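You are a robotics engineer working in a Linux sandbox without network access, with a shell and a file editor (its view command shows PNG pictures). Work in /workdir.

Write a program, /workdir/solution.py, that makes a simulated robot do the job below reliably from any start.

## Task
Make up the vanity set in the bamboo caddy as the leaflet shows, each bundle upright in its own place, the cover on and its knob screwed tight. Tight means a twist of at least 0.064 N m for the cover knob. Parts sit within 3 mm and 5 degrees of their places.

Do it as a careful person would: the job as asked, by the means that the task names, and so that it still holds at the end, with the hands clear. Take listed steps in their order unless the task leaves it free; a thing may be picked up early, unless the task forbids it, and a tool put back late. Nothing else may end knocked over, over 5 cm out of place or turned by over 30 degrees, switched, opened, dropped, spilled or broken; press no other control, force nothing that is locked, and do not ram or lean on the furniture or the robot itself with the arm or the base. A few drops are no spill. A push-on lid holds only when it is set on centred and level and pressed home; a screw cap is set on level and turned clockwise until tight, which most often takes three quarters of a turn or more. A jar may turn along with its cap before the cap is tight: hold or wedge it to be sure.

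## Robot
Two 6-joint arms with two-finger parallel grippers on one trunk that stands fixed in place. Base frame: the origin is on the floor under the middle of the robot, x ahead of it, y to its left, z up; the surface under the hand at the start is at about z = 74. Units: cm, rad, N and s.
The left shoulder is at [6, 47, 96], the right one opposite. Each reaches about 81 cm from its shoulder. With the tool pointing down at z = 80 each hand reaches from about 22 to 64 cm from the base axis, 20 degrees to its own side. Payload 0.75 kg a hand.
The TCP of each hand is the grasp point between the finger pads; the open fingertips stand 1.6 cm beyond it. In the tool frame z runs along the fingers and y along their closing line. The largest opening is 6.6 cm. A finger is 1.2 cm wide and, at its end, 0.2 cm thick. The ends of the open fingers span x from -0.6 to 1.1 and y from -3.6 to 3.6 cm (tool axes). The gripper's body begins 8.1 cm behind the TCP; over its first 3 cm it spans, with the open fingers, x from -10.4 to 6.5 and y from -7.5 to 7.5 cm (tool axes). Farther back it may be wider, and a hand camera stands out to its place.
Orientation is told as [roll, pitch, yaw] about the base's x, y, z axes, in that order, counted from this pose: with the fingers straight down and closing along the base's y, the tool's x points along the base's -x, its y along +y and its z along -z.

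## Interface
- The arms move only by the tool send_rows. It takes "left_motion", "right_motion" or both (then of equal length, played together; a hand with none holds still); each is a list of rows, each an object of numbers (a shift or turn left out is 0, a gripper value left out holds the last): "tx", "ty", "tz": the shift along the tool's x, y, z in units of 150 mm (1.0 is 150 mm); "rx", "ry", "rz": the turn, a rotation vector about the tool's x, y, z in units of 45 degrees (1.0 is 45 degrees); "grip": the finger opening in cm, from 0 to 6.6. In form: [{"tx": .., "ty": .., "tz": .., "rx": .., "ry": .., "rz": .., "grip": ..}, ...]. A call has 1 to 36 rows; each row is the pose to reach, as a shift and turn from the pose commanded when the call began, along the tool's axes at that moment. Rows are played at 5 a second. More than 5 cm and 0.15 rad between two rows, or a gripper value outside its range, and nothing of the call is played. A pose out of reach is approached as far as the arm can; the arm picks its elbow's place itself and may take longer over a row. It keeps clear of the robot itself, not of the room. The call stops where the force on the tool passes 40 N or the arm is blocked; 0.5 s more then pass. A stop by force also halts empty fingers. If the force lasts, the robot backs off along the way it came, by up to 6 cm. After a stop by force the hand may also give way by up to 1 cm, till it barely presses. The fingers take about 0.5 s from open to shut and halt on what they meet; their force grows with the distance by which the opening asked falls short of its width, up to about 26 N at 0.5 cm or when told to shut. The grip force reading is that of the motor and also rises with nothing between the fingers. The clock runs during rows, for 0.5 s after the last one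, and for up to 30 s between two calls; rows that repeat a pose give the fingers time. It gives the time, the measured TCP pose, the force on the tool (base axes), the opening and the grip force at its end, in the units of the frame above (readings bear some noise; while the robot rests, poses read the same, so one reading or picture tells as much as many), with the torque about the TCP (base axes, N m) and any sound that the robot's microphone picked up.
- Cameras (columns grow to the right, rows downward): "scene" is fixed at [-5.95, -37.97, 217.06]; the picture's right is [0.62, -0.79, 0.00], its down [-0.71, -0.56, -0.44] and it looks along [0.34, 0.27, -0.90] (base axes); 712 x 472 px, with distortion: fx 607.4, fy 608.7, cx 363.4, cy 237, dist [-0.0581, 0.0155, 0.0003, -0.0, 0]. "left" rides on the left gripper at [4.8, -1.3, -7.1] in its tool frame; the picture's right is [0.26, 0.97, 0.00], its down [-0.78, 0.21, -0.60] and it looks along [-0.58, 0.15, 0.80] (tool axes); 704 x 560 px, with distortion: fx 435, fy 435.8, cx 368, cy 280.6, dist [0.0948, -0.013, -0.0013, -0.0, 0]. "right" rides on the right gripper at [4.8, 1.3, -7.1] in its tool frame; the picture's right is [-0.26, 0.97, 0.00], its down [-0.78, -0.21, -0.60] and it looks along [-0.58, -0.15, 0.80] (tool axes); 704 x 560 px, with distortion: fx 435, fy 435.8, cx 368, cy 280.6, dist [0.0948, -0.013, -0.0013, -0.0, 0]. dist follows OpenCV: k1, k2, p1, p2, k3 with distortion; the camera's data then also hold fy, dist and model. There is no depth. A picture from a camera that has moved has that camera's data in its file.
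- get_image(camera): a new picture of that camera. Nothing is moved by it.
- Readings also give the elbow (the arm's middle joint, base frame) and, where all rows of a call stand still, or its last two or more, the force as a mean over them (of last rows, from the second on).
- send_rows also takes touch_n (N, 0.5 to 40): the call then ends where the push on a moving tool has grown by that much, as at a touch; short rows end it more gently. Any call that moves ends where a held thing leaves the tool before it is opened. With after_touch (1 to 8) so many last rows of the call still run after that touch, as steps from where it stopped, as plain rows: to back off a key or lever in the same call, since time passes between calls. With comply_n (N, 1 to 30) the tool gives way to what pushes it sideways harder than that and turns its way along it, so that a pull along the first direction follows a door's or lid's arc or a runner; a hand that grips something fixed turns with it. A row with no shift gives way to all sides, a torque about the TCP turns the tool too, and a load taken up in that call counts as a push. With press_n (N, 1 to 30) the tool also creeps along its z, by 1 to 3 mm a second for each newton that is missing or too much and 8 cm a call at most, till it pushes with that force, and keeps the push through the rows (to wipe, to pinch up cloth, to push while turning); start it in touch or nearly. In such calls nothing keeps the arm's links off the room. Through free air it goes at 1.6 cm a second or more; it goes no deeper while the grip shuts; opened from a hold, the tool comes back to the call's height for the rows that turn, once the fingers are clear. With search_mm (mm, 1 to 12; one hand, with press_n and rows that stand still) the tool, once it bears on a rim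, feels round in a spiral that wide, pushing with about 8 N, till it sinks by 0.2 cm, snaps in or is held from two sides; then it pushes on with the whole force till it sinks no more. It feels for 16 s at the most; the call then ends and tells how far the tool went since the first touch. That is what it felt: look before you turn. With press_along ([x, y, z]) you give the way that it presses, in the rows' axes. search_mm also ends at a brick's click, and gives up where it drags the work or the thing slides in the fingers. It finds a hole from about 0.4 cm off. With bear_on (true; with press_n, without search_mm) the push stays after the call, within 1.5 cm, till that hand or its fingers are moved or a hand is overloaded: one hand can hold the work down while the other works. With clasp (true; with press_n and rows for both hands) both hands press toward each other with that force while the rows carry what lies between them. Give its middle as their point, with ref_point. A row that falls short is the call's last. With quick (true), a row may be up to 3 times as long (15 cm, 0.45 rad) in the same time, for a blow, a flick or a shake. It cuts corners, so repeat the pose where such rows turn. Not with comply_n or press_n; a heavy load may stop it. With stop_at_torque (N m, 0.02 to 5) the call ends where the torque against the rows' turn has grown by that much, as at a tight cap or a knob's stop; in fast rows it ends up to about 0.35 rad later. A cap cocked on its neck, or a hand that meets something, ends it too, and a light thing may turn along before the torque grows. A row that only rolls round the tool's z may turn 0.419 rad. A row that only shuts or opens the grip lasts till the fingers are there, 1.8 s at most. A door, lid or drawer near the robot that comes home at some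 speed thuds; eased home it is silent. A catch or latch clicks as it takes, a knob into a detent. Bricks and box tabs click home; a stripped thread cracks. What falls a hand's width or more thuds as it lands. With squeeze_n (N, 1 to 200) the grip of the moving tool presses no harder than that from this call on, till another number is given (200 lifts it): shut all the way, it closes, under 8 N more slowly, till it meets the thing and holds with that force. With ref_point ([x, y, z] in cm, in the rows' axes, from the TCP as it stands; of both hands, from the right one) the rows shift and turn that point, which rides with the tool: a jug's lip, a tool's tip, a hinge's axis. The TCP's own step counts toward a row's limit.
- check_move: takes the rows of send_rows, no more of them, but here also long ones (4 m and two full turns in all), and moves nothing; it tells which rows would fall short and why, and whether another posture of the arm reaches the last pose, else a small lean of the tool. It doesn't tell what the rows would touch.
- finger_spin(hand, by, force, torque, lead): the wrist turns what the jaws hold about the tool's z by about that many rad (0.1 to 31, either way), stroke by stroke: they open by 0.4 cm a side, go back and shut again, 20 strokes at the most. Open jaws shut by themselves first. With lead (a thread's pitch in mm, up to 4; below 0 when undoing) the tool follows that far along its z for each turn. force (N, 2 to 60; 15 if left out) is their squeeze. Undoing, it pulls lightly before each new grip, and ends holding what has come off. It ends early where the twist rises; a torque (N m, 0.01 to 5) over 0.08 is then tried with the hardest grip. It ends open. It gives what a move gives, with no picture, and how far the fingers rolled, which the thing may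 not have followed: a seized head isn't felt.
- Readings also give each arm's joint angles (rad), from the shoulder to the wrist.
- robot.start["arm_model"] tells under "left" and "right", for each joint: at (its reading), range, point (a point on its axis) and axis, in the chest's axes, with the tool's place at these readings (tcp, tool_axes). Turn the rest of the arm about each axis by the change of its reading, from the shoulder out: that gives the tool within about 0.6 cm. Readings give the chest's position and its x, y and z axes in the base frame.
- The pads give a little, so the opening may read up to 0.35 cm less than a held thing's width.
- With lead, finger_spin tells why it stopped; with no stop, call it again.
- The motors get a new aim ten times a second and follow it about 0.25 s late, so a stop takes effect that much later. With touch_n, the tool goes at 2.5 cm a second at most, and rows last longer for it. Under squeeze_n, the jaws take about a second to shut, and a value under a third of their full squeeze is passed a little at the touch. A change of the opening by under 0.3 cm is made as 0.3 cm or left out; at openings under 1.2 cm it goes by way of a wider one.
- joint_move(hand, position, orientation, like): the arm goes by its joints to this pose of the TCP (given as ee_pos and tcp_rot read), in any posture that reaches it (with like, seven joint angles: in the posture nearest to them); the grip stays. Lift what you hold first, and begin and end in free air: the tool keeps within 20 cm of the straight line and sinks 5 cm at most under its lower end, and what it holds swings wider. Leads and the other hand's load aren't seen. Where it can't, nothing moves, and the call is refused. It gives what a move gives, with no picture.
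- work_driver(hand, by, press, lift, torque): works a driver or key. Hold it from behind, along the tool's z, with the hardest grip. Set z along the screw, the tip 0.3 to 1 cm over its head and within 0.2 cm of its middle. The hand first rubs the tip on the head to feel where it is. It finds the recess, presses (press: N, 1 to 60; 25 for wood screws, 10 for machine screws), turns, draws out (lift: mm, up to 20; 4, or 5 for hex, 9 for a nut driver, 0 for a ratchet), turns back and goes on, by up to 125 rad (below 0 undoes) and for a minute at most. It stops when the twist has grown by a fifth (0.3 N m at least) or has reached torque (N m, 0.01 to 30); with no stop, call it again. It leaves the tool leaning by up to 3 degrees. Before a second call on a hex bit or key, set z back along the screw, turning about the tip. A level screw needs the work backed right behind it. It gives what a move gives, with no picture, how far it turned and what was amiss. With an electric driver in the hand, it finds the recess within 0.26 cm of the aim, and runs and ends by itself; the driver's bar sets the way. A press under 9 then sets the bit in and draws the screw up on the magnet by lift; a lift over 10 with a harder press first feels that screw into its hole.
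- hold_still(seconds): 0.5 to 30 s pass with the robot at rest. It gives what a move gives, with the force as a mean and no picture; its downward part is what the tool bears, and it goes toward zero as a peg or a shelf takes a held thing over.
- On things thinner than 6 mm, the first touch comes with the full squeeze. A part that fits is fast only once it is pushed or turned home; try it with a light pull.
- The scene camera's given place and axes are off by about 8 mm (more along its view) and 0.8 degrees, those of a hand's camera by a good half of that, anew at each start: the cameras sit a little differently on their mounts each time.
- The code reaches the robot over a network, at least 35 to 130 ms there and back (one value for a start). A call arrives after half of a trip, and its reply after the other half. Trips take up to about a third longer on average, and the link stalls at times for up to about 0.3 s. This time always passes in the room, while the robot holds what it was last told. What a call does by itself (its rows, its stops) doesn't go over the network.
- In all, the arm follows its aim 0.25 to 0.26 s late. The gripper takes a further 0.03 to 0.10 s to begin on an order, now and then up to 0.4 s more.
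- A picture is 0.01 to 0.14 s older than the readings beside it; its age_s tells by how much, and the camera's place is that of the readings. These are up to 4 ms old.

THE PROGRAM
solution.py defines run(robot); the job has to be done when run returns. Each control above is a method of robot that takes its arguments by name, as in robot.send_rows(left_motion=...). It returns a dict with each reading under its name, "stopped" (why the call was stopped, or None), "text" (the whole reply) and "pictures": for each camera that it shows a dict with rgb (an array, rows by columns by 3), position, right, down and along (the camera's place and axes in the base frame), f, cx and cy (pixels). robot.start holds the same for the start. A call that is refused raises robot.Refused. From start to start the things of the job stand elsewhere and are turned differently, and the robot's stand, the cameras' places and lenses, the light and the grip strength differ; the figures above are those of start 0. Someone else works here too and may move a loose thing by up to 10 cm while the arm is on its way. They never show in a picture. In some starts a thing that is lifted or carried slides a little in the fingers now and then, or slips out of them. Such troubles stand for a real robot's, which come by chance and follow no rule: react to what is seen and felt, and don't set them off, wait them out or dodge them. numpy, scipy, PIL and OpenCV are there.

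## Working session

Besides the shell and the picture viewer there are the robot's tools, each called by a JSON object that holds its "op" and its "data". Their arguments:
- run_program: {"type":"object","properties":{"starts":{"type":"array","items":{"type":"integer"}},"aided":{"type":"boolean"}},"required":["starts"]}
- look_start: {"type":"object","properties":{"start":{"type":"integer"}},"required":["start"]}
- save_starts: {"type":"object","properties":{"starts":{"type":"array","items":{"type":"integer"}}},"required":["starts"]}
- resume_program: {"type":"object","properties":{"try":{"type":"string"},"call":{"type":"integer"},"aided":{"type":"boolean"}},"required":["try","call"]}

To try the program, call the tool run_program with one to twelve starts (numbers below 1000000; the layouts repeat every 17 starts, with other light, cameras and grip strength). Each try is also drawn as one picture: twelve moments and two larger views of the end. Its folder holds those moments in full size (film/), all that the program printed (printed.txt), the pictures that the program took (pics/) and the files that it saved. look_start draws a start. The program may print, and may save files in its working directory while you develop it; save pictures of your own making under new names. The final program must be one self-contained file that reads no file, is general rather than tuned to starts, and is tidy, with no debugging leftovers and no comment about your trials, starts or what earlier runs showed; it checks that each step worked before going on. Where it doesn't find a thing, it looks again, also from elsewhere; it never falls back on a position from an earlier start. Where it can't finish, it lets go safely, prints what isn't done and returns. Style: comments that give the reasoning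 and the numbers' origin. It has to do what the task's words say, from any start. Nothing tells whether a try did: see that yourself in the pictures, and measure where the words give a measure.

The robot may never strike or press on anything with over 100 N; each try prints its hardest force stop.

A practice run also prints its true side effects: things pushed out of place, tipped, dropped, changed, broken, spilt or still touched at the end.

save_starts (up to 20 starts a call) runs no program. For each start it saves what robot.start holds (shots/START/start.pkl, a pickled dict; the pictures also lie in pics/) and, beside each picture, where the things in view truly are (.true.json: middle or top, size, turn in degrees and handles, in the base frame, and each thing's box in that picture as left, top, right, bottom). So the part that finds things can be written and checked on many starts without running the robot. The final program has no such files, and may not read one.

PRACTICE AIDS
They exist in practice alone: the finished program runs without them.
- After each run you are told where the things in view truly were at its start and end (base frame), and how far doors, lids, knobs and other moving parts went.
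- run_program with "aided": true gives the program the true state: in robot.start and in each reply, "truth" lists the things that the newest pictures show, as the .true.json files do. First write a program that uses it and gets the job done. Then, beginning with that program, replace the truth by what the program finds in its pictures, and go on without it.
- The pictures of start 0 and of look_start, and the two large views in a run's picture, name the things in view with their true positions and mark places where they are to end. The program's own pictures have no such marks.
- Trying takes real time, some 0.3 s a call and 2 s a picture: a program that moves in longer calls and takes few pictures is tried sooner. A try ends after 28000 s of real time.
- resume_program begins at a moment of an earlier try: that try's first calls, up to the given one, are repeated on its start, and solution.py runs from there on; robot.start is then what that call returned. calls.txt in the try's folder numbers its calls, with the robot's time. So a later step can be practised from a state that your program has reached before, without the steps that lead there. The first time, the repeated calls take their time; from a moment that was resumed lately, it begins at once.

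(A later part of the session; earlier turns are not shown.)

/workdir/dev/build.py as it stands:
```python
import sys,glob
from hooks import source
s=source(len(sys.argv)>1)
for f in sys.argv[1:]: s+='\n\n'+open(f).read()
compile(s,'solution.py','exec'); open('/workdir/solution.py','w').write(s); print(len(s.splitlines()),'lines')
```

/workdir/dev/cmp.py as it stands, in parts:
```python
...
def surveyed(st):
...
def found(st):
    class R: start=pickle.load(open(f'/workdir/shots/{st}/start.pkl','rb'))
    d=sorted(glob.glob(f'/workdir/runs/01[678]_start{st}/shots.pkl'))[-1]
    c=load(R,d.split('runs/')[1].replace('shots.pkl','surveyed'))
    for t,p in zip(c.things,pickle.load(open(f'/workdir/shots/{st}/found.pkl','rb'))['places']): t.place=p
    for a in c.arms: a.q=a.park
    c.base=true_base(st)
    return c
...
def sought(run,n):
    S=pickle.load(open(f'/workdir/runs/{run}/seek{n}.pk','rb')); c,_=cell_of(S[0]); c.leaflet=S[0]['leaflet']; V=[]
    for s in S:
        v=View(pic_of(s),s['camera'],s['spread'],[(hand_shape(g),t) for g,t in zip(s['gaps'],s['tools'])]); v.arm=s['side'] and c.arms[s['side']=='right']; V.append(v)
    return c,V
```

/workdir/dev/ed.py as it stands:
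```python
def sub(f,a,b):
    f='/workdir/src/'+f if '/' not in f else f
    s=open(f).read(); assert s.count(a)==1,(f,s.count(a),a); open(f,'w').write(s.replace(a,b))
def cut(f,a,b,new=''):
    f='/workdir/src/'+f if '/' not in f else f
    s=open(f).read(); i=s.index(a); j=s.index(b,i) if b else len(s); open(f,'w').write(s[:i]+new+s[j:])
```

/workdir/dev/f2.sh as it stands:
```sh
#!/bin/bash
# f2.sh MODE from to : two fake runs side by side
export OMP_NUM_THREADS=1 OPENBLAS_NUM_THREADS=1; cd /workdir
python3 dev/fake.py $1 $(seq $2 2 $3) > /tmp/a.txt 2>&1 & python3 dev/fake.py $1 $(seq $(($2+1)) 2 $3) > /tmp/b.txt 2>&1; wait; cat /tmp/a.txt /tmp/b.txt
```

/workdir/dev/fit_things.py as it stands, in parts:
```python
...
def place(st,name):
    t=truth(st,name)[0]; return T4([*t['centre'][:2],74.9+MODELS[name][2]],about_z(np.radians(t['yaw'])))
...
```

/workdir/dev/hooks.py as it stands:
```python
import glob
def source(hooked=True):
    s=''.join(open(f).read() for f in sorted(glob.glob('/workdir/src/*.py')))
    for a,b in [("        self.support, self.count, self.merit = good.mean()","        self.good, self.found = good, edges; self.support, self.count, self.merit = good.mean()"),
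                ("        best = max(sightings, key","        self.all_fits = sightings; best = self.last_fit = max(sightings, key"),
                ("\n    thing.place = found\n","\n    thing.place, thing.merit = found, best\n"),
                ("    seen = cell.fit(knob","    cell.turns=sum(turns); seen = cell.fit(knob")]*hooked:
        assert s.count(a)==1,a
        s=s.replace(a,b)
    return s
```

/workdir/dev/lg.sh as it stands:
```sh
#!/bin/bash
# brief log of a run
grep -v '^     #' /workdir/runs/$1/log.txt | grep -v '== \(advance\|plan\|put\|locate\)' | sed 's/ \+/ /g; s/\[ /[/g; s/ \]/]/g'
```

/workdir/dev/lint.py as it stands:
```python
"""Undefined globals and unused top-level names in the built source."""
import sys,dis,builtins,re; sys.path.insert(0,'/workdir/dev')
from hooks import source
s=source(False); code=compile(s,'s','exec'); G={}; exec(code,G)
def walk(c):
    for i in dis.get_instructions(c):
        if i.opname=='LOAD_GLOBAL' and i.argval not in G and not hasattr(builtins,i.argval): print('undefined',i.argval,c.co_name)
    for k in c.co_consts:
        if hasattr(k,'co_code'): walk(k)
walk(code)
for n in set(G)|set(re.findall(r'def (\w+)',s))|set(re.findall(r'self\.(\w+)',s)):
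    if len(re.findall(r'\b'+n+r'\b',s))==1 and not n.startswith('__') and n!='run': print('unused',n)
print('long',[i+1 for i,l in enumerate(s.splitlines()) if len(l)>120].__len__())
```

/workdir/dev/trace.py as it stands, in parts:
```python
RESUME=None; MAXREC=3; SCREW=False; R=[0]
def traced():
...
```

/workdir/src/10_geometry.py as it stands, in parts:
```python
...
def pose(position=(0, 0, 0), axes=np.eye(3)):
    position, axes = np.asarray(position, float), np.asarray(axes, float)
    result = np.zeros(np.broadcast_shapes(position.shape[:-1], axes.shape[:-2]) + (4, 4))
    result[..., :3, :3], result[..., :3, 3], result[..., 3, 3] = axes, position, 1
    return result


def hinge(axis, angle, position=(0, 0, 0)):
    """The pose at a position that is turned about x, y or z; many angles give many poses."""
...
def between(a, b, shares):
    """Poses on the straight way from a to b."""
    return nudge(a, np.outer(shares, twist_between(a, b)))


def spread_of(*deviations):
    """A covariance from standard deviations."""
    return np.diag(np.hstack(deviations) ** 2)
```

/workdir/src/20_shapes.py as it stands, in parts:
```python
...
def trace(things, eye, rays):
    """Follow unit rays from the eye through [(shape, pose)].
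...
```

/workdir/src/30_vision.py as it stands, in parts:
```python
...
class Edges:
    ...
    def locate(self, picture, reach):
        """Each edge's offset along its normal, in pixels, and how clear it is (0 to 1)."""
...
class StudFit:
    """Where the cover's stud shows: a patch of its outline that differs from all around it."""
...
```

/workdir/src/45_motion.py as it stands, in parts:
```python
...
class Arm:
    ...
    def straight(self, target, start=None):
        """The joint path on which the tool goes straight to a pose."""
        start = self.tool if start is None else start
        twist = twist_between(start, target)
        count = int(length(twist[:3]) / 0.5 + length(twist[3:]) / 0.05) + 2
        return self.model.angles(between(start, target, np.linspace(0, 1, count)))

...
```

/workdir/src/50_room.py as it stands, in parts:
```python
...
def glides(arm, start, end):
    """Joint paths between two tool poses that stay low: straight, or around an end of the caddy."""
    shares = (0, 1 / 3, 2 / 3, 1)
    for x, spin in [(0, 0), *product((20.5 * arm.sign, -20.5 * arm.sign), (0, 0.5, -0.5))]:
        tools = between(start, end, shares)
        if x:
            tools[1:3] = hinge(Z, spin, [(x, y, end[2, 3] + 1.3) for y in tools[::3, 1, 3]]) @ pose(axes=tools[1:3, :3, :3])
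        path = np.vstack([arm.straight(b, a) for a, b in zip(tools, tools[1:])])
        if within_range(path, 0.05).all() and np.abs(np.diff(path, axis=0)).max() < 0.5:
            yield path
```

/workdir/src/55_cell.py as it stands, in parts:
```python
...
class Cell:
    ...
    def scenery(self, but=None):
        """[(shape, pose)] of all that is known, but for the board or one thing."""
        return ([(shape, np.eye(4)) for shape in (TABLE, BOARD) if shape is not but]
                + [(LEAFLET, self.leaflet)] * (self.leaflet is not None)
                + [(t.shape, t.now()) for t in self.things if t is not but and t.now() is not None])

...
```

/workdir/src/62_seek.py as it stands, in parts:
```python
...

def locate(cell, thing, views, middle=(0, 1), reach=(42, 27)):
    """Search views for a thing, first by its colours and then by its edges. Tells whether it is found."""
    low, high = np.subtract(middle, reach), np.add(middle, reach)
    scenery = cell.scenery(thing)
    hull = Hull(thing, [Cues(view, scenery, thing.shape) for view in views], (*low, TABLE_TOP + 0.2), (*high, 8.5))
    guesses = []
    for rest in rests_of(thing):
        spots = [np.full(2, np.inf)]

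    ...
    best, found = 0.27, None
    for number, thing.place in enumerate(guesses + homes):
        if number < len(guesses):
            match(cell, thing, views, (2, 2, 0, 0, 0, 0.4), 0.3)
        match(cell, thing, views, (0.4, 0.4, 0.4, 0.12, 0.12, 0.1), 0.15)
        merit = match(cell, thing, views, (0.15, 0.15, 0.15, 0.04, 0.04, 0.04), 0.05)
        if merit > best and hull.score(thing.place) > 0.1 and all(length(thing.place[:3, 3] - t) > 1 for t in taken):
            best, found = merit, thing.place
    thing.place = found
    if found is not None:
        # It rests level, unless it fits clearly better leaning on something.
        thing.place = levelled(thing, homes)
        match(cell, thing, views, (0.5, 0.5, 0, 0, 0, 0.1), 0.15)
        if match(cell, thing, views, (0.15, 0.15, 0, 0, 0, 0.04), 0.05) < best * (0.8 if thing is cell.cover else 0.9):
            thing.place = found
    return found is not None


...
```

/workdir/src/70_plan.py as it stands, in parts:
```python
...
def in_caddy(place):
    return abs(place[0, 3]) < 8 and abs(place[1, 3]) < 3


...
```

```bash
cd /workdir && export OMP_NUM_THREADS=1 OPENBLAS_NUM_THREADS=1; PYTHONPATH=dev python3 - <<'E'
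from ed import *
cut('50_room.py','    shares = (0, 1 / 3','        path = np.vstack([arm.straight(b, a)','''    for x, spin in [(0, 0), *product((20.5 * arm.sign, -20.5 * arm.sign), (0, 0.5, -0.5))]:
        tools = between(start, end, (0, 1 / 3, 2 / 3, 1, 1))
        if x:
            tools[1:3] = hinge(Z, spin, [(x, y, 0) for y in tools[::4, 1, 3]]) @ pose(axes=tools[1:3, :3, :3])
            tools[1:4, 2, 3] = end[2, 3] + 1.2  # over the knob
''')
E
cat > /tmp/a.py <<'E'
import sys; sys.path.insert(0,'/workdir/dev')
from cmp import *
def test(c,V):
    t=c.cover; out=''
    for P in t.place@hinge(X,np.arange(4)*np.pi/2):
        s=np.array([StudFit(v.picture,v.camera,P,c.scenery(t)+v.hands,spread_of([.15]*3,[.01]*3)).support for v in V if v.arm]); s=s[s!=0]
        out+=' | %d %.2f %.2f'%(len(s),s.sum()/(len(s)+1),np.maximum(s-.3,0).sum())
    return out
for st in range(17):
    c,V,T=surveyed(st); f=found(st)
    for t,u in zip(c.things,f.things): t.place=u.place
    print(st,test(c,V))
for f in sorted(glob.glob('/workdir/runs/0[23]*/seek*.pk')):
    run,n=f.split('/')[-2],f.split('seek')[1][:-3]; c,V=sought(run,n)
    if c.cover.place is None: locate(c,c.cover,V)
    if c.cover.place is not None: print(run,n,c.cover.place[:3,3],test(c,V))
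E
python3 /tmp/a.py
```

```text
0  | 9 0.45 1.76 | 10 0.03 0.00 | 0 0.00 0.00 | 10 0.03 0.00
1  | 6 0.49 1.61 | 6 0.06 0.00 | 0 0.00 0.00 | 9 0.03 0.00
2  | 7 0.45 1.50 | 7 0.18 0.43 | 0 0.00 0.00 | 9 0.07 0.02
3  | 7 0.45 1.56 | 7 0.05 0.00 | 0 0.00 0.00 | 10 0.04 0.00
4  | 6 0.49 1.63 | 7 0.05 0.00 | 0 0.00 0.00 | 11 0.04 0.00
5  | 8 0.58 2.89 | 7 0.14 0.39 | 0 0.00 0.00 | 8 0.04 0.00
6  | 6 0.51 1.80 | 8 0.15 0.37 | 0 0.00 0.00 | 7 0.03 0.00
7  | 6 0.55 2.08 | 8 0.02 0.00 | 0 0.00 0.00 | 7 0.10 0.37
8  | 3 0.50 1.12 | 1 0.03 0.00 | 0 0.00 0.00 | 5 0.22 0.37
9  | 9 0.56 2.87 | 9 0.02 0.00 | 0 0.00 0.00 | 9 0.01 0.00
10  | 7 0.56 2.41 | 7 0.05 0.00 | 0 0.00 0.00 | 11 0.03 0.00
11  | 4 0.45 1.04 | 7 0.03 0.00 | 0 0.00 0.00 | 8 0.02 0.00
12  | 9 0.46 1.87 | 9 0.16 0.39 | 0 0.00 0.00 | 11 0.01 0.00
13  | 4 0.55 1.55 | 5 0.00 0.00 | 0 0.00 0.00 | 8 0.04 0.00
14  | 9 0.50 2.31 | 9 0.04 0.00 | 0 0.00 0.00 | 11 0.02 0.00
15  | 7 0.50 1.91 | 6 0.01 0.00 | 0 0.00 0.00 | 9 0.02 0.00
16  | 7 0.49 1.91 | 6 0.19 0.65 | 0 0.00 0.00 | 8 0.04 0.00
020_start3 34 [-0.07 10.45  2.9 ]  | 11 0.35 1.40 | 12 0.12 0.25 | 0 0.00 0.00 | 11 0.04 0.00
020_start9 34 [3.71 9.8  2.9 ]  | 8 0.45 1.83 | 8 0.02 0.00 | 0 0.00 0.00 | 8 0.06 0.14
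021_start3 105 [-0.04 10.44  2.9 ]  | 2 0.25 0.16 | 3 0.05 0.00 | 0 0.00 0.00 | 2 0.02 0.00
021_start3 115 [-0.04 10.44  2.9 ]  | 3 0.28 0.27 | 3 0.01 0.00 | 0 0.00 0.00 | 3 0.01 0.00
021_start3 125 [-0.04 10.44  2.9 ]  | 3 0.37 0.58 | 3 0.12 0.00 | 0 0.00 0.00 | 3 0.01 0.00
021_start3 135 [-0.04 10.44  2.9 ]  | 4 0.30 0.33 | 4 0.02 0.00 | 0 0.00 0.00 | 4 0.02 0.00
021_start3 145 [-0.04 10.44  2.9 ]  | 4 0.32 0.38 | 4 0.11 0.16 | 0 0.00 0.00 | 3 0.00 0.00
021_start3 155 [-0.04 10.44  2.9 ]  | 3 0.26 0.16 | 2 0.13 0.01 | 0 0.00 0.00 | 4 -0.00 0.00
021_start3 165 [-0.04 10.44  2.9 ]  | 3 0.23 0.05 | 3 0.06 0.00 | 0 0.00 0.00 | 3 -0.00 0.00
021_start3 175 [-0.04 10.44  2.9 ]  | 2 0.21 0.12 | 2 0.01 0.00 | 0 0.00 0.00 | 2 0.02 0.00
021_start3 185 [-0.04 10.44  2.9 ]  | 2 0.20 0.00 | 2 -0.00 0.00 | 0 0.00 0.00 | 2 0.01 0.00
021_start3 195 [-0.04 10.44  2.9 ]  | 2 0.37 0.50 | 4 0.15 0.39 | 0 0.00 0.00 | 3 0.01 0.00
021_start3 205 [-0.04 10.44  2.9 ]  | 3 0.32 0.40 | 2 -0.00 0.00 | 0 0.00 0.00 | 3 0.02 0.00
021_start3 215 [-0.04 10.44  2.9 ]  | 3 0.33 0.41 | 3 0.03 0.00 | 0 0.00 0.00 | 4 0.01 0.00
021_start3 226 [-0.04 10.44  2.9 ]  | 2 0.22 0.14 | 3 0.02 0.00 | 0 0.00 0.00 | 3 0.00 0.00
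021_start3 236 [-0.04 10.44  2.9 ]  | 4 0.31 0.33 | 3 0.08 0.01 | 0 0.00 0.00 | 4 0.02 0.00
021_start3 246 [-0.04 10.44  2.9 ]  | 3 0.31 0.35 | 3 0.01 0.00 | 0 0.00 0.00 | 3 0.02 0.00
021_start3 256 [-0.04 10.44  2.9 ]  | 2 0.20 0.02 | 2 0.02 0.00 | 0 0.00 0.00 | 3 0.01 0.00
021_start3 266 [-0.04 10.44  2.9 ]  | 4 0.25 0.11 | 3 0.06 0.00 | 0 0.00 0.00 | 4 0.01 0.00
021_start3 278 [-0.04 10.44  2.9 ]  | 2 0.23 0.08 | 2 0.12 0.06 | 0 0.00 0.00 | 2 0.01 0.00
021_start3 288 [-0.04 10.44  2.9 ]  | 4 0.28 0.38 | 4 0.02 0.00 | 0 0.00 0.00 | 4 0.02 0.00
021_start3 298 [-0.04 10.44  2.9 ]  | 2 0.27 0.20 | 3 0.03 0.00 | 0 0.00 0.00 | 2 0.01 0.00
021_start3 34 [-0.04 10.44  2.9 ]  | 8 0.43 1.48 | 10 0.07 0.04 | 0 0.00 0.00 | 10 0.04 0.00
021_start9 1012 [3.7  9.82 2.9 ]  | 9 0.46 2.19 | 10 0.07 0.19 | 0 0.00 0.00 | 10 0.03 0.00
021_start9 1021 [3.7  9.82 2.9 ]  | 2 0.36 0.47 | 2 0.16 0.16 | 0 0.00 0.00 | 4 0.02 0.00
021_start9 1054 [3.7  9.82 2.9 ]  | 11 0.46 2.61 | 10 0.17 0.66 | 0 0.00 0.00 | 11 0.03 0.00
021_start9 1063 [3.7  9.82 2.9 ]  | 3 0.46 0.96 | 3 0.00 0.00 | 0 0.00 0.00 | 4 0.01 0.00
021_start9 1096 [3.7  9.82 2.9 ]  | 8 0.42 1.71 | 9 0.12 0.48 | 0 0.00 0.00 | 9 0.01 0.00
021_start9 1105 [3.7  9.82 2.9 ]  | 4 0.57 1.65 | 4 0.10 0.24 | 0 0.00 0.00 | 4 0.00 0.00
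021_start9 112 [3.7  9.82 2.9 ]  | 2 0.36 0.49 | 2 0.00 0.00 | 0 0.00 0.00 | 2 -0.00 0.00
021_start9 1137 [3.7  9.82 2.9 ]  | 10 0.41 1.95 | 10 0.12 0.58 | 0 0.00 0.00 | 10 0.03 0.00
021_start9 1146 [3.7  9.82 2.9 ]  | 3 0.44 0.88 | 3 0.27 0.46 | 0 0.00 0.00 | 4 0.01 0.00
021_start9 1161 [3.7  9.82 2.9 ]  | 2 0.31 0.33 | 3 0.00 0.00 | 0 0.00 0.00 | 3 0.01 0.00
021_start9 1194 [3.7  9.82 2.9 ]  | 7 0.52 2.07 | 9 0.07 0.37 | 0 0.00 0.00 | 10 0.02 0.00
021_start9 1203 [3.7  9.82 2.9 ]  | 2 0.48 0.85 | 3 0.13 0.24 | 0 0.00 0.00 | 1 0.00 0.00
021_start9 122 [3.7  9.82 2.9 ]  | 1 0.35 0.40 | 1 0.01 0.00 | 0 0.00 0.00 | 2 -0.00 0.00
021_start9 132 [3.7  9.82 2.9 ]  | 0 0.00 0.00 | 0 0.00 0.00 | 0 0.00 0.00 | 0 0.00 0.00
021_start9 142 [3.7  9.82 2.9 ]  | 0 0.00 0.00 | 1 0.01 0.00 | 0 0.00 0.00 | 2 -0.00 0.00
021_start9 307 [3.7  9.82 2.9 ]  | 1 0.28 0.25 | 1 -0.00 0.00 | 0 0.00 0.00 | 2 0.00 0.00
021_start9 34 [3.7  9.82 2.9 ]  | 10 0.53 3.15 | 11 0.07 0.26 | 0 0.00 0.00 | 11 0.04 0.00
021_start9 348 [3.7  9.82 2.9 ]  | 4 0.44 1.00 | 4 0.10 0.10 | 0 0.00 0.00 | 4 -0.00 0.00
021_start9 380 [3.7  9.82 2.9 ]  | 6 0.47 1.50 | 7 0.10 0.27 | 0 0.00 0.00 | 8 0.03 0.00
021_start9 389 [3.7  9.82 2.9 ]  | 3 0.36 0.56 | 3 0.01 0.00 | 0 0.00 0.00 | 4 0.01 0.00
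021_start9 421 [3.7  9.82 2.9 ]  | 10 0.48 2.56 | 9 0.11 0.53 | 0 0.00 0.00 | 9 0.04 0.00
021_start9 430 [3.7  9.82 2.9 ]  | 4 0.46 1.09 | 4 0.10 0.20 | 0 0.00 0.00 | 4 0.01 0.00
021_start9 462 [3.7  9.82 2.9 ]  | 11 0.49 2.80 | 10 0.03 0.00 | 0 0.00 0.00 | 13 0.04 0.00
021_start9 471 [3.7  9.82 2.9 ]  | 3 0.40 0.70 | 4 0.23 0.49 | 0 0.00 0.00 | 4 -0.00 0.00
021_start9 504 [3.7  9.82 2.9 ]  | 6 0.44 1.29 | 8 0.08 0.18 | 0 0.00 0.00 | 8 0.02 0.00
021_start9 513 [3.7  9.82 2.9 ]  | 4 0.54 1.48 | 3 0.17 0.36 | 0 0.00 0.00 | 4 0.00 0.00
021_start9 545 [3.7  9.82 2.9 ]  | 9 0.53 2.56 | 11 0.09 0.27 | 0 0.00 0.00 | 11 0.02 0.00
021_start9 554 [3.7  9.82 2.9 ]  | 3 0.42 0.77 | 2 0.39 0.56 | 0 0.00 0.00 | 3 -0.00 0.00
021_start9 566 [3.7  9.82 2.9 ]  | 2 0.39 0.58 | 2 0.01 0.00 | 0 0.00 0.00 | 3 0.01 0.00
021_start9 598 [3.7  9.82 2.9 ]  | 10 0.46 2.40 | 9 0.13 0.51 | 0 0.00 0.00 | 12 0.03 0.00
021_start9 607 [3.7  9.82 2.9 ]  | 2 0.47 0.82 | 2 -0.01 0.00 | 0 0.00 0.00 | 3 0.03 0.00
021_start9 639 [3.7  9.82 2.9 ]  | 9 0.52 2.48 | 10 0.03 0.00 | 0 0.00 0.00 | 10 0.03 0.00
021_start9 648 [3.7  9.82 2.9 ]  | 3 0.43 0.81 | 2 0.19 0.26 | 0 0.00 0.00 | 3 0.01 0.00
021_start9 681 [3.7  9.82 2.9 ]  | 6 0.51 1.78 | 8 0.14 0.26 | 0 0.00 0.00 | 8 0.04 0.00
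021_start9 690 [3.7  9.82 2.9 ]  | 4 0.47 1.14 | 4 0.22 0.51 | 0 0.00 0.00 | 4 0.01 0.00
021_start9 722 [3.7  9.82 2.9 ]  | 8 0.57 2.70 | 9 0.03 0.00 | 0 0.00 0.00 | 9 0.03 0.00
021_start9 731 [3.7  9.82 2.9 ]  | 4 0.48 1.18 | 4 0.23 0.50 | 0 0.00 0.00 | 4 0.00 0.00
021_start9 764 [3.7  9.82 2.9 ]  | 9 0.58 3.11 | 10 0.01 0.00 | 0 0.00 0.00 | 13 0.01 0.00
021_start9 773 [3.7  9.82 2.9 ]  | 4 0.47 1.16 | 4 0.12 0.22 | 0 0.00 0.00 | 4 0.00 0.00
021_start9 805 [3.7  9.82 2.9 ]  | 7 0.52 2.03 | 10 0.07 0.22 | 0 0.00 0.00 | 9 0.02 0.00
021_start9 814 [3.7  9.82 2.9 ]  | 4 0.46 1.12 | 4 0.11 0.22 | 0 0.00 0.00 | 4 0.01 0.00
021_start9 847 [3.7  9.82 2.9 ]  | 8 0.46 1.73 | 8 0.11 0.21 | 0 0.00 0.00 | 9 0.02 0.00
021_start9 856 [3.7  9.82 2.9 ]  | 4 0.47 1.16 | 4 0.03 0.00 | 0 0.00 0.00 | 4 0.01 0.00
021_start9 888 [3.7  9.82 2.9 ]  | 7 0.50 1.92 | 7 0.04 0.00 | 0 0.00 0.00 | 7 0.02 0.00
021_start9 897 [3.7  9.82 2.9 ]  | 4 0.38 0.72 | 4 0.21 0.42 | 0 0.00 0.00 | 4 0.01 0.00
021_start9 929 [3.7  9.82 2.9 ]  | 6 0.44 1.30 | 9 0.08 0.00 | 0 0.00 0.00 | 9 0.03 0.00
021_start9 938 [3.7  9.82 2.9 ]  | 2 0.48 0.85 | 4 0.16 0.25 | 0 0.00 0.00 | 4 0.02 0.00
021_start9 970 [3.7  9.82 2.9 ]  | 7 0.53 2.14 | 8 0.05 0.13 | 0 0.00 0.00 | 13 0.02 0.00
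021_start9 979 [3.7  9.82 2.9 ]  | 3 0.46 0.93 | 3 0.28 0.52 | 0 0.00 0.00 | 4 0.02 0.00
022_start3 36 [-0.06 10.43  2.9 ]  | 10 0.43 1.76 | 10 0.14 0.55 | 0 0.00 0.00 | 10 0.01 0.00
022_start9 35 [3.72 9.79 2.9 ]  | 10 0.51 2.56 | 11 0.01 0.00 | 0 0.00 0.00 | 11 0.03 0.00
024_start1 35 [ 7.76 15.03  2.9 ]  | 9 0.41 1.53 | 10 0.03 0.00 | 0 0.00 0.00 | 9 0.03 0.00
024_start10 34 [ 7.03 14.37  2.9 ]  | 8 0.61 3.06 | 9 0.05 0.00 | 0 0.00 0.00 | 7 0.02 0.00
024_start16 285 [ 0.01 -0.02  6.09]  | 1 0.14 0.00 | 4 0.18 0.00 | 0 0.00 0.00 | 1 0.16 0.02
024_start16 34 [ 5.4  15.58  2.9 ]  | 7 0.50 1.95 | 8 0.02 0.00 | 0 0.00 0.00 | 7 0.03 0.00
024_start4 35 [-0.38 14.96  2.9 ]  | 5 0.38 0.80 | 4 0.16 0.29 | 0 0.00 0.00 | 7 0.01 0.00
029_start21 34 [-0.42 14.94  2.9 ]  | 10 0.50 2.63 | 10 0.18 0.71 | 0 0.00 0.00 | 10 0.02 0.00
029_start33 34 [ 5.41 15.57  2.9 ]  | 6 0.48 1.53 | 7 0.19 0.62 | 0 0.00 0.00 | 8 0.03 0.00
029_start34 175 [ 2.44 13.9   2.9 ]  | 3 0.44 0.85 | 2 0.01 0.00 | 0 0.00 0.00 | 3 0.03 0.00
029_start34 34 [ 2.44 13.9   2.9 ]  | 9 0.45 2.07 | 8 0.10 0.15 | 0 0.00 0.00 | 10 0.02 0.00
029_start36 158 [-3.95 11.05  2.9 ]  | 1 0.42 0.54 | 2 0.28 0.25 | 0 0.00 0.00 | 1 0.00 0.00
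029_start36 322 [-3.95 11.05  2.9 ]  | 3 0.50 1.10 | 3 0.02 0.00 | 0 0.00 0.00 | 3 0.08 0.00
029_start36 36 [-3.95 11.05  2.9 ]  | 8 0.56 2.68 | 10 0.17 0.59 | 0 0.00 0.00 | 12 0.04 0.00
029_start36 367 [-3.95 11.05  2.9 ]  | 4 0.55 1.56 | 4 0.00 0.00 | 0 0.00 0.00 | 3 0.02 0.00
030_start40 129 [-9.26 15.78  2.9 ]  | 8 0.49 2.05 | 8 0.16 0.48 | 0 0.00 0.00 | 8 0.05 0.00
030_start40 161 [-9.22 15.74  2.9 ]  | 6 0.39 0.96 | 5 0.03 0.00 | 0 0.00 0.00 | 8 0.03 0.00
030_start40 34 [-9.21 16.02  2.78]  | 7 0.53 2.15 | 8 0.15 0.45 | 0 0.00 0.00 | 9 0.06 0.00
030_start40 65 [-9.16 15.77  2.9 ]  | 5 0.42 1.00 | 7 0.06 0.00 | 0 0.00 0.00 | 5 0.06 0.00
030_start40 97 [-9.22 15.75  2.9 ]  | 8 0.48 1.96 | 7 0.08 0.00 | 0 0.00 0.00 | 8 0.07 0.05
030_start42 34 [27.8  11.81  2.7 ]  | 5 0.43 1.11 | 6 0.01 0.00 | 0 0.00 0.00 | 5 0.15 0.05
030_start46 160 [ 0.71 11.92  2.9 ]  | 1 0.35 0.40 | 1 -0.00 0.00 | 0 0.00 0.00 | 1 0.04 0.00
030_start46 290 [2.88 6.59 2.9 ]  | 4 0.13 0.16 | 0 0.00 0.00 | 0 0.00 0.00 | 3 0.35 0.49
030_start46 35 [ 0.71 11.92  2.9 ]  | 8 0.55 2.52 | 9 0.16 0.67 | 0 0.00 0.00 | 11 0.04 0.00
030_start46 416 [2.86 6.76 2.9 ]  | 4 0.14 0.06 | 4 0.40 0.81 | 0 0.00 0.00 | 0 0.00 0.00
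030_start48 34 [ 0.02 10.41  2.9 ]  | 8 0.45 1.74 | 8 0.03 0.00 | 0 0.00 0.00 | 8 0.01 0.00
```

```bash
cd /workdir && export OMP_NUM_THREADS=1 OPENBLAS_NUM_THREADS=1; PYTHONPATH=dev python3 - <<'E'
from ed import *
sub('62_seek.py','''def locate(''','''def side_up(cell, cover, views):
    """The cover is as high as it is wide, so only its stud tells whether it has fallen on its side."""
    def merit(place):
        fits = [StudFit(view.picture, view.camera, place, cell.scenery(cover) + view.hands,
                        spread_of([0.15] * 3, [0.01] * 3)).support for view in views if view.arm]
        return sum(fits) / (np.count_nonzero(fits) + 1) + 0.1 * place[2, 2]

    return max(cover.place @ hinge(X, (0, np.pi / 2, -np.pi / 2)), key=merit)


def locate(''')
sub('62_seek.py','''            thing.place = found
    return found''','''            thing.place = found
        if thing is cell.cover and not in_caddy(thing.place):
            thing.place = side_up(cell, thing, views)
    return found''')
sub('dev/trace.py',"SCREW=False","SCREW=True")
E
head -1 dev/trace.py; python3 dev/lint.py; dev/f2.sh 0 0 16 | cut -c1-100 | tr '\n' ';'; python3 dev/build.py dev/aid.py dev/trace.py
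```

```text
RESUME=None; MAXREC=3; SCREW=True; R=[0]
long 10
0 | OK  [671s 13s];2 glide3.7 | OK  [737s 9s];4 glide3.0 | OK  [662s 7s];6 glide3.0 | OK  [697s 14s];8 | OK  [743s 9s];10 | OK  [676s 6s];12 glide3.7 | OK  [770s 10s];14 | OK  [715s 13s];16 glide3.0 | OK  [698s 26s];1 glide3.7 | OK  [767s 9s];3 | OK  [605s 5s];5 | OK  [604s 5s];7 | OK  [606s 5s];9 glide3.7 | OK  [776s 11s];11 | OK  [609s 4s];13 | OK  [613s 5s];15 | OK  [613s 4s];2416 lines
```

{"op": "run_program", "data": {"starts": [40,46,52,53], "aided": true}}

```text
start 40: the program ran to its end; ended at 366 s after 190 calls; force stops 0; side effects: none; picture: runs/032_start40/film.png
truly, at the start (base frame, cm): divider middle [49.3, -13.1, 78.5], turned -88.0 degrees; pink swab bundle middle [37.8, 36.3, 75.8], turned -174.0 degrees; blue banded pad stack middle [64.8, -1.7, 77.4], turned -84.0 degrees; black swab bundle middle [33.4, 19.7, 78.6], turned -41.0 degrees; clear cover middle [59.3, 11.4, 78.3], turned -115.0 degrees; cover knob middle [41.7, -22.4, 76.2], turned -21.0 degrees; bamboo caddy middle [43.8, 1.7, 76.9], turned -88.0 degrees; vanity set kitting board middle [44.8, 1.7, 75.2], turned -88.0 degrees
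truly, at the end (base frame, cm): divider middle [43.8, 4.2, 78.8], turned -88.0 degrees; divider middle [43.9, -0.8, 78.8], turned -88.0 degrees; pink swab bundle middle [43.6, 6.7, 79.2], turned 57.0 degrees; blue banded pad stack middle [66.8, 3.0, 77.4], turned -84.0 degrees; black swab bundle middle [33.4, 19.7, 78.6], turned -41.0 degrees; clear cover middle [59.3, 11.4, 78.3], turned -115.0 degrees; cover knob middle [41.7, -22.4, 76.2], turned -21.0 degrees; bamboo caddy middle [43.8, 1.7, 76.9], turned -88.0 degrees; vanity set kitting board middle [44.8, 1.7, 75.2], turned -88.0 degrees; vanity set leaflet middle [79.9, 6.1, 87.3], turned -86.0 degrees
the board is not where it was
the board is not where it was
the pad stack is not where it was
no arm can bring the pad stack to its place
ABORT
calls 190 robot 365s real 693s cpu 55 {'send_rows': 549, 'get_image': 68}

start 46: the program ran to its end; ended at 1375 s after 706 calls; force stops 0; side effects: none; picture: runs/032_start46/film.png
truly, at the start (base frame, cm): divider middle [59.2, -20.5, 78.5], turned -87.0 degrees; divider middle [59.5, -26.5, 78.5], turned -87.0 degrees; pink swab bundle middle [32.5, 4.1, 75.8], turned 90.0 degrees; blue banded pad stack middle [71.9, 14.2, 77.4], turned 82.0 degrees; black swab bundle middle [45.8, -7.6, 78.6], turned -136.0 degrees; clear cover middle [65.5, -5.9, 78.3], turned -114.0 degrees; cover knob middle [40.9, 10.9, 76.2], turned 64.0 degrees; bamboo caddy middle [53.5, -5.7, 76.9], turned -87.0 degrees; vanity set kitting board middle [54.5, -5.7, 75.2], turned -87.0 degrees
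truly, at the end (base frame, cm): divider middle [53.6, -8.2, 78.8], turned -87.0 degrees; divider middle [53.5, -3.2, 78.8], turned -87.0 degrees; pink swab bundle middle [53.3, -0.6, 79.2], turned -145.0 degrees; blue banded pad stack middle [53.5, -5.8, 78.9], turned 40.0 degrees; black swab bundle middle [53.7, -10.6, 79.2], turned -162.0 degrees; clear cover middle [53.6, -5.7, 81.5], turned -87.0 degrees; cover knob middle [53.6, -5.7, 85.2], turned 17.0 degrees
the right arm does not reach
the left divider does not go down
stopped in row 29 (left hand): the held thing left the tool; the commanded pose is now the measured one
the knob has not come tight
The vanity set is made up.
calls 706 robot 1375s real 2731s cpu 89 {'send_rows': 2431, 'get_image': 190}

start 52: the program ran to its end; ended at 1201 s after 590 calls; force stops 0; side effects: none; picture: runs/032_start52/film.png
truly, at the start (base frame, cm): divider middle [54.2, -13.2, 78.5], turned -96.0 degrees; divider middle [53.5, -19.1, 78.5], turned -96.0 degrees; pink swab bundle middle [44.3, 18.2, 78.6], turned 120.0 degrees; blue banded pad stack middle [74.1, 18.7, 75.8], turned 85.0 degrees; black swab bundle middle [37.9, 10.5, 78.6], turned -63.0 degrees; clear cover middle [65.0, -7.1, 78.3], turned 89.0 degrees; cover knob middle [39.9, -15.6, 76.2], turned 145.0 degrees; bamboo caddy middle [50.9, 2.3, 76.9], turned -96.0 degrees; vanity set kitting board middle [51.9, 2.2, 75.2], turned -96.0 degrees
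truly, at the end (base frame, cm): divider middle [50.7, -0.2, 78.8], turned -96.0 degrees; divider middle [51.2, 4.7, 78.8], turned -96.0 degrees; pink swab bundle middle [51.3, 7.5, 79.2], turned 43.0 degrees; blue banded pad stack middle [51.2, 2.7, 78.9], turned 104.0 degrees; black swab bundle middle [50.6, -2.6, 79.2], turned -62.0 degrees; clear cover middle [51.0, 2.3, 81.5], turned 84.0 degrees; cover knob middle [51.0, 2.3, 85.2], turned 99.0 degrees
the left divider catches
The vanity set is made up.
calls 590 robot 1201s real 2460s cpu 76 {'send_rows': 2234, 'get_image': 126}

start 53: the program ran to its end; ended at 1124 s after 586 calls; force stops 0; side effects: none; picture: runs/032_start53/film.png
truly, at the start (base frame, cm): divider middle [58.0, -19.6, 78.5], turned -84.0 degrees; divider middle [58.6, -25.6, 78.5], turned -84.0 degrees; pink swab bundle middle [38.8, 0.9, 78.6], turned -151.0 degrees; blue banded pad stack middle [58.5, 13.4, 78.3], turned 99.0 degrees; black swab bundle middle [41.1, 12.7, 78.6], turned -176.0 degrees; clear cover middle [62.1, -0.2, 78.3], turned 76.0 degrees; cover knob middle [41.3, -13.0, 76.2], turned -64.0 degrees; bamboo caddy middle [51.5, -5.2, 76.9], turned -84.0 degrees; vanity set kitting board middle [52.5, -5.1, 75.2], turned -84.0 degrees
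truly, at the end (base frame, cm): divider middle [51.3, -2.6, 78.8], turned -84.0 degrees; divider middle [51.7, -7.6, 78.8], turned -84.0 degrees; pink swab bundle middle [50.8, -0.1, 79.2], turned -94.0 degrees; blue banded pad stack middle [51.5, -5.3, 78.9], turned 107.0 degrees; black swab bundle middle [51.8, -10.3, 79.2], turned -155.0 degrees; clear cover middle [51.5, -5.1, 81.5], turned -84.0 degrees; cover knob middle [51.5, -5.1, 85.2], turned 10.0 degrees
stopped in row 12 (right hand): the held thing left the tool; the commanded pose is now the measured one
The vanity set is made up.
calls 586 robot 1124s real 2233s cpu 77 {'send_rows': 2005, 'get_image': 135}
```

```bash
cd /workdir; dev/lg.sh 032_start40 | cut -c1-150 | grep -v '^v0[01]' | head -50; echo; grep -B12 -A14 '!! the right arm does not reach' runs/032_start46/log.txt | sed 's/ \+/ /g' | cut -c1-170
```

```text
!! the board is not where it was
== recover #4 t6
!! the board is not where it was
== recover #8 t9
 -> 0.53 [15.03 5.01 3.6] tilt(0.0,0.0) yaw 0.4
 -> 0.55 [21.01 5.02 3.6] tilt(0.0,0.0) yaw -0.1
 -> 0.33 [-34.71 -5.01 0.92] tilt(-57.1,-4.5) yaw 4.5
 -> 0.56 [4.12 20.86 2.55] tilt(-0.0,-0.0) yaw -16.6
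 -> 0.38 [-18.33 -9.82 3.75] tilt(-0.0,-0.0) yaw 68.8
 -> 0.48 [24.02 -2.91 1.3] tilt(-0.0,-0.0) yaw -9.2
 -> 0.47 [-9.21 15.72 2.9] tilt(0.0,0.0) yaw -26.4
 -> right 1.4 w4.3 30u 30u goal
== take left divider #43 t92
 -> right 0.9 w4.3 30u 30u goal
== insert_divider left divider #53 t141
== seen_at_rest left divider #80 t182
 -> right 0.8 w4.3 20u 20u goal
== take right divider #82 t182
 -> right 0.6 w4.3 19u 20u goal
== insert_divider right divider #95 t206
== seen_at_rest right divider #122 t246
 -> left 2.4 w3.7 38d 52u goal
== take pink bundle #124 t246
 -> left 1.3 w3.7 38d 52u goal
== insert_bundle pink bundle #136 t273
== seen_at_rest pink bundle #157 t309
v020 #159 pink ok0 B0.8 T141/0.66 B0.6 T135/0.71 d0.09/1 [-5.14 0.09 4.39] tilt(-0.7,0.1) yaw 0.1 | true [-5.1 0.08 4.3] tilt 0 yaw 146
v021 #164 pink ok2 B0.8 T130/0.75 B0.7 T113/0.61 d0.14/1 [-4.98 -0.18 4.66] tilt(0.2,-0.4) yaw 0.0 | true [-5.01 -0.13 4.6] tilt 1 yaw 146
== seen_at_rest pink bundle #170 t323
v022 #172 pink ok0 B0.8 T137/0.61 B0.6 T132/0.80 d0.08/0 [-5.02 -0.03 4.4] tilt(-0.2,-0.2) yaw -0.1 | true [-5. -0.03 4.3] tilt 0 yaw 145
== seen_at_rest pink bundle #173 t327
v023 #175 pink ok0 B0.8 T139/0.60 B0.8 T183/0.72 d0.03/0 [-5.04 -0.02 4.39] tilt(-0.2,-0.4) yaw 0.1 | true [-5. -0.03 4.3] tilt 0 yaw 145
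 -> right 7.3 w3.7 52d 52d goal
== take pad stack #175 t327
v024 #178 pad s MISS0 B0.0 T102/0.11 d0.00/0 [4.12 20.86 2.55] tilt(-0.0,-0.0) yaw -46.6 | true [-0.5 23.03 2.5] tilt 0 yaw 4
!! the pad stack is not where it was
== recover #178 t337
== seek pad stack #180 t342
 -> 0.56 [-0.48 22.98 2.55] tilt(0.0,-0.0) yaw -69.6
 -> NONE
 -> NONE
!! no arm can bring the pad stack to its place
!! ABORT
!! calls 190 robot 365s real 693s cpu 55 {'send_rows': 549, 'get_image': 68}

 #92 r n7 q2 1.12 lag[-14 0 -12 -22 -10 12] F[ 3. -0. 10.] M0.02 gap 4.32 [-2.41 -0.03 7.91] tilt(0.5,-12.4) yaw -0.7 
 #93 r n3 q2 1.17 lag[-12 0 -3 -18 -11 1] F[ 2. -0. 6.] M0.0 gap 4.24 [-1.55 -0.36 7.26] tilt(-0.6,-12.6) yaw -0.4 
 #94 r n7 q2 1.13 lag[-17 0 1 -28 2 3] F[-4. -4. 6.] M0.02 gap 4.24 [-2.11 -0.26 7.33] tilt(0.1,-11.9) yaw -0.4 
 #95 r n3 q2 1.15 lag[-20 2 -9 -22 -5 3] F[ 2. -1. 9.] M0.06 gap 4.27 [-1.17 -0.13 6.74] tilt(-1.3,-12.2) yaw -0.3 
 #96 r n10 q2 1.03 lag[ -1 4 10 -22 -9 -1] F[-4. -3. 3.] M0.0 gap 4.24 [-2.18 -0.35 6.95] tilt(0.1,-7.2) yaw -0.4 
 #97 r n9 q2 0.95 lag[ -2 3 1 -22 3 -2] F[-5. -3. 5.] M0.03 gap 4.24 [-2.19 -0.14 6.83] tilt(0.2,-4.9) yaw -0.2 
 #98 r n3 q2 0.98 lag[-19 4 -9 -16 -5 6] F[ 2. -2. 8.] M0.01 gap 4.29 [-1.21 0.14 6.17] tilt(-1.1,-5.1) yaw -0.6 
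 #99 r n11 q2 0.84 lag[-10 -1 4 -20 -2 -4] F[-2. -2. 6.] M0.13 gap 4.24 [-2.53 0.05 6.36] tilt(0.4,-1.8) yaw 0.1 
 #100 r n3 q2 0.87 lag[ -8 1 -11 -2 -5 4] F[ 3. 1. 10.] M-0.04 gap 4.24 [-1.95 0.05 6.01] tilt(-0.1,-1.9) yaw -0.0 
v005 #102 left MISS0 B0.8 T78/0.12 B0.7 T61/0.05 d0.00/0 [-1.91 0.03 5.99] tilt(-0.1,-1.8) yaw -0.0 | true [-2.2 0.02 7.2 ] tilt 18 yaw -1
v006 #102 left ok1 B0.8 T113/0.64 B0.7 T111/0.87 d1.17/18 [-2.2 0.01 7.13] tilt(17.1,-0.2) yaw -0.2 | true [-2.2 0.02 7.2 ] tilt 18 yaw -1
 #103 r n6 q2 0.86 lag[ -6 43 11 -22 2 -2] F[ 0. -0. -2.] M0.02 gap 4.24 [-2.05 -0.37 7.64] tilt(16.4,0.6) yaw 0.2 
!! the right arm does not reach
== recover #103 t250
== plan left divider #103 t250
 -> right 4.7 w4.3 29u 12u stop [21. 5. 3.6] tilt(0.0,0.0) yaw 0.0
== put left divider #103 t250
== set_down left divider #103 t250
 #104 r n21 q2 1.03 lag[ 2 5 -7 -20 -1 5] F[-0. 1. 1.] M-0.03 gap 4.24 [21.34 4.98 6.01] tilt(-0.2,0.3) yaw 0.1 
v007 #106 left ok1 B0.9 T85/0.99 B0.7 T115/0.85 d0.11/3 [21.25 4.97 6.07] tilt(2.9,0.3) yaw 0.3 | true [21.28 4.79 6.1 ] tilt 3 yaw 0
 #107 r n6 q2 1.00 lag[ -9 15 -8 -19 9 -2] F[-6. -2. 1.] M0.04 gap 4.24 [21. 5.18 5.09] tilt(-0.0,0.2) yaw 0.2 
 #108 r n3 q2 1.02 lag[ -8 38 -10 -22 0 0] F[ 7. 2. -1.] M0.02 gap 4.24 [21.08 4.94 4.78] tilt(-0.3,0.4) yaw 0.0 
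 #109 r n3 q2 1.02 lag[ -6 33 -3 -25 -2 0] F[ 4. 1. -2.] M0.03 gap 4.24 [21. 4.83 4.92] tilt(-0.3,0.3) yaw 0.1 
 #110 r n3 q2 1.01 lag[ 0 34 5 -18 0 0] F[ 0. 1. -2.] M-0.03 gap 4.24 [21.17 5.15 5.21] tilt(0.2,0.0) yaw -0.4 
 #111 r n3 q2 1.01 lag[ -8 34 -12 -19 3 0] F[ 6. 2. -1.] M0.05 gap 4.24 [20.99 5.04 5.19] tilt(-0.0,0.1) yaw -0.0 
 #112 r n7 q2 1.02 lag[ -8 1 -13 -24 20 15] F[-5. -2. 8.] M0.01 gap 4.24 [21.05 4.84 4.65] tilt(-0.1,0.5) yaw -0.0 
v008 #114 left ok1 B0.9 T62/0.81 B0.8 T115/0.57 d0.10/1 [21.05 4.82 4.75] tilt(-1.3,1.4) yaw -0.2 | true [21.08 4.7 4.7 ] tilt 2 yaw -1
```

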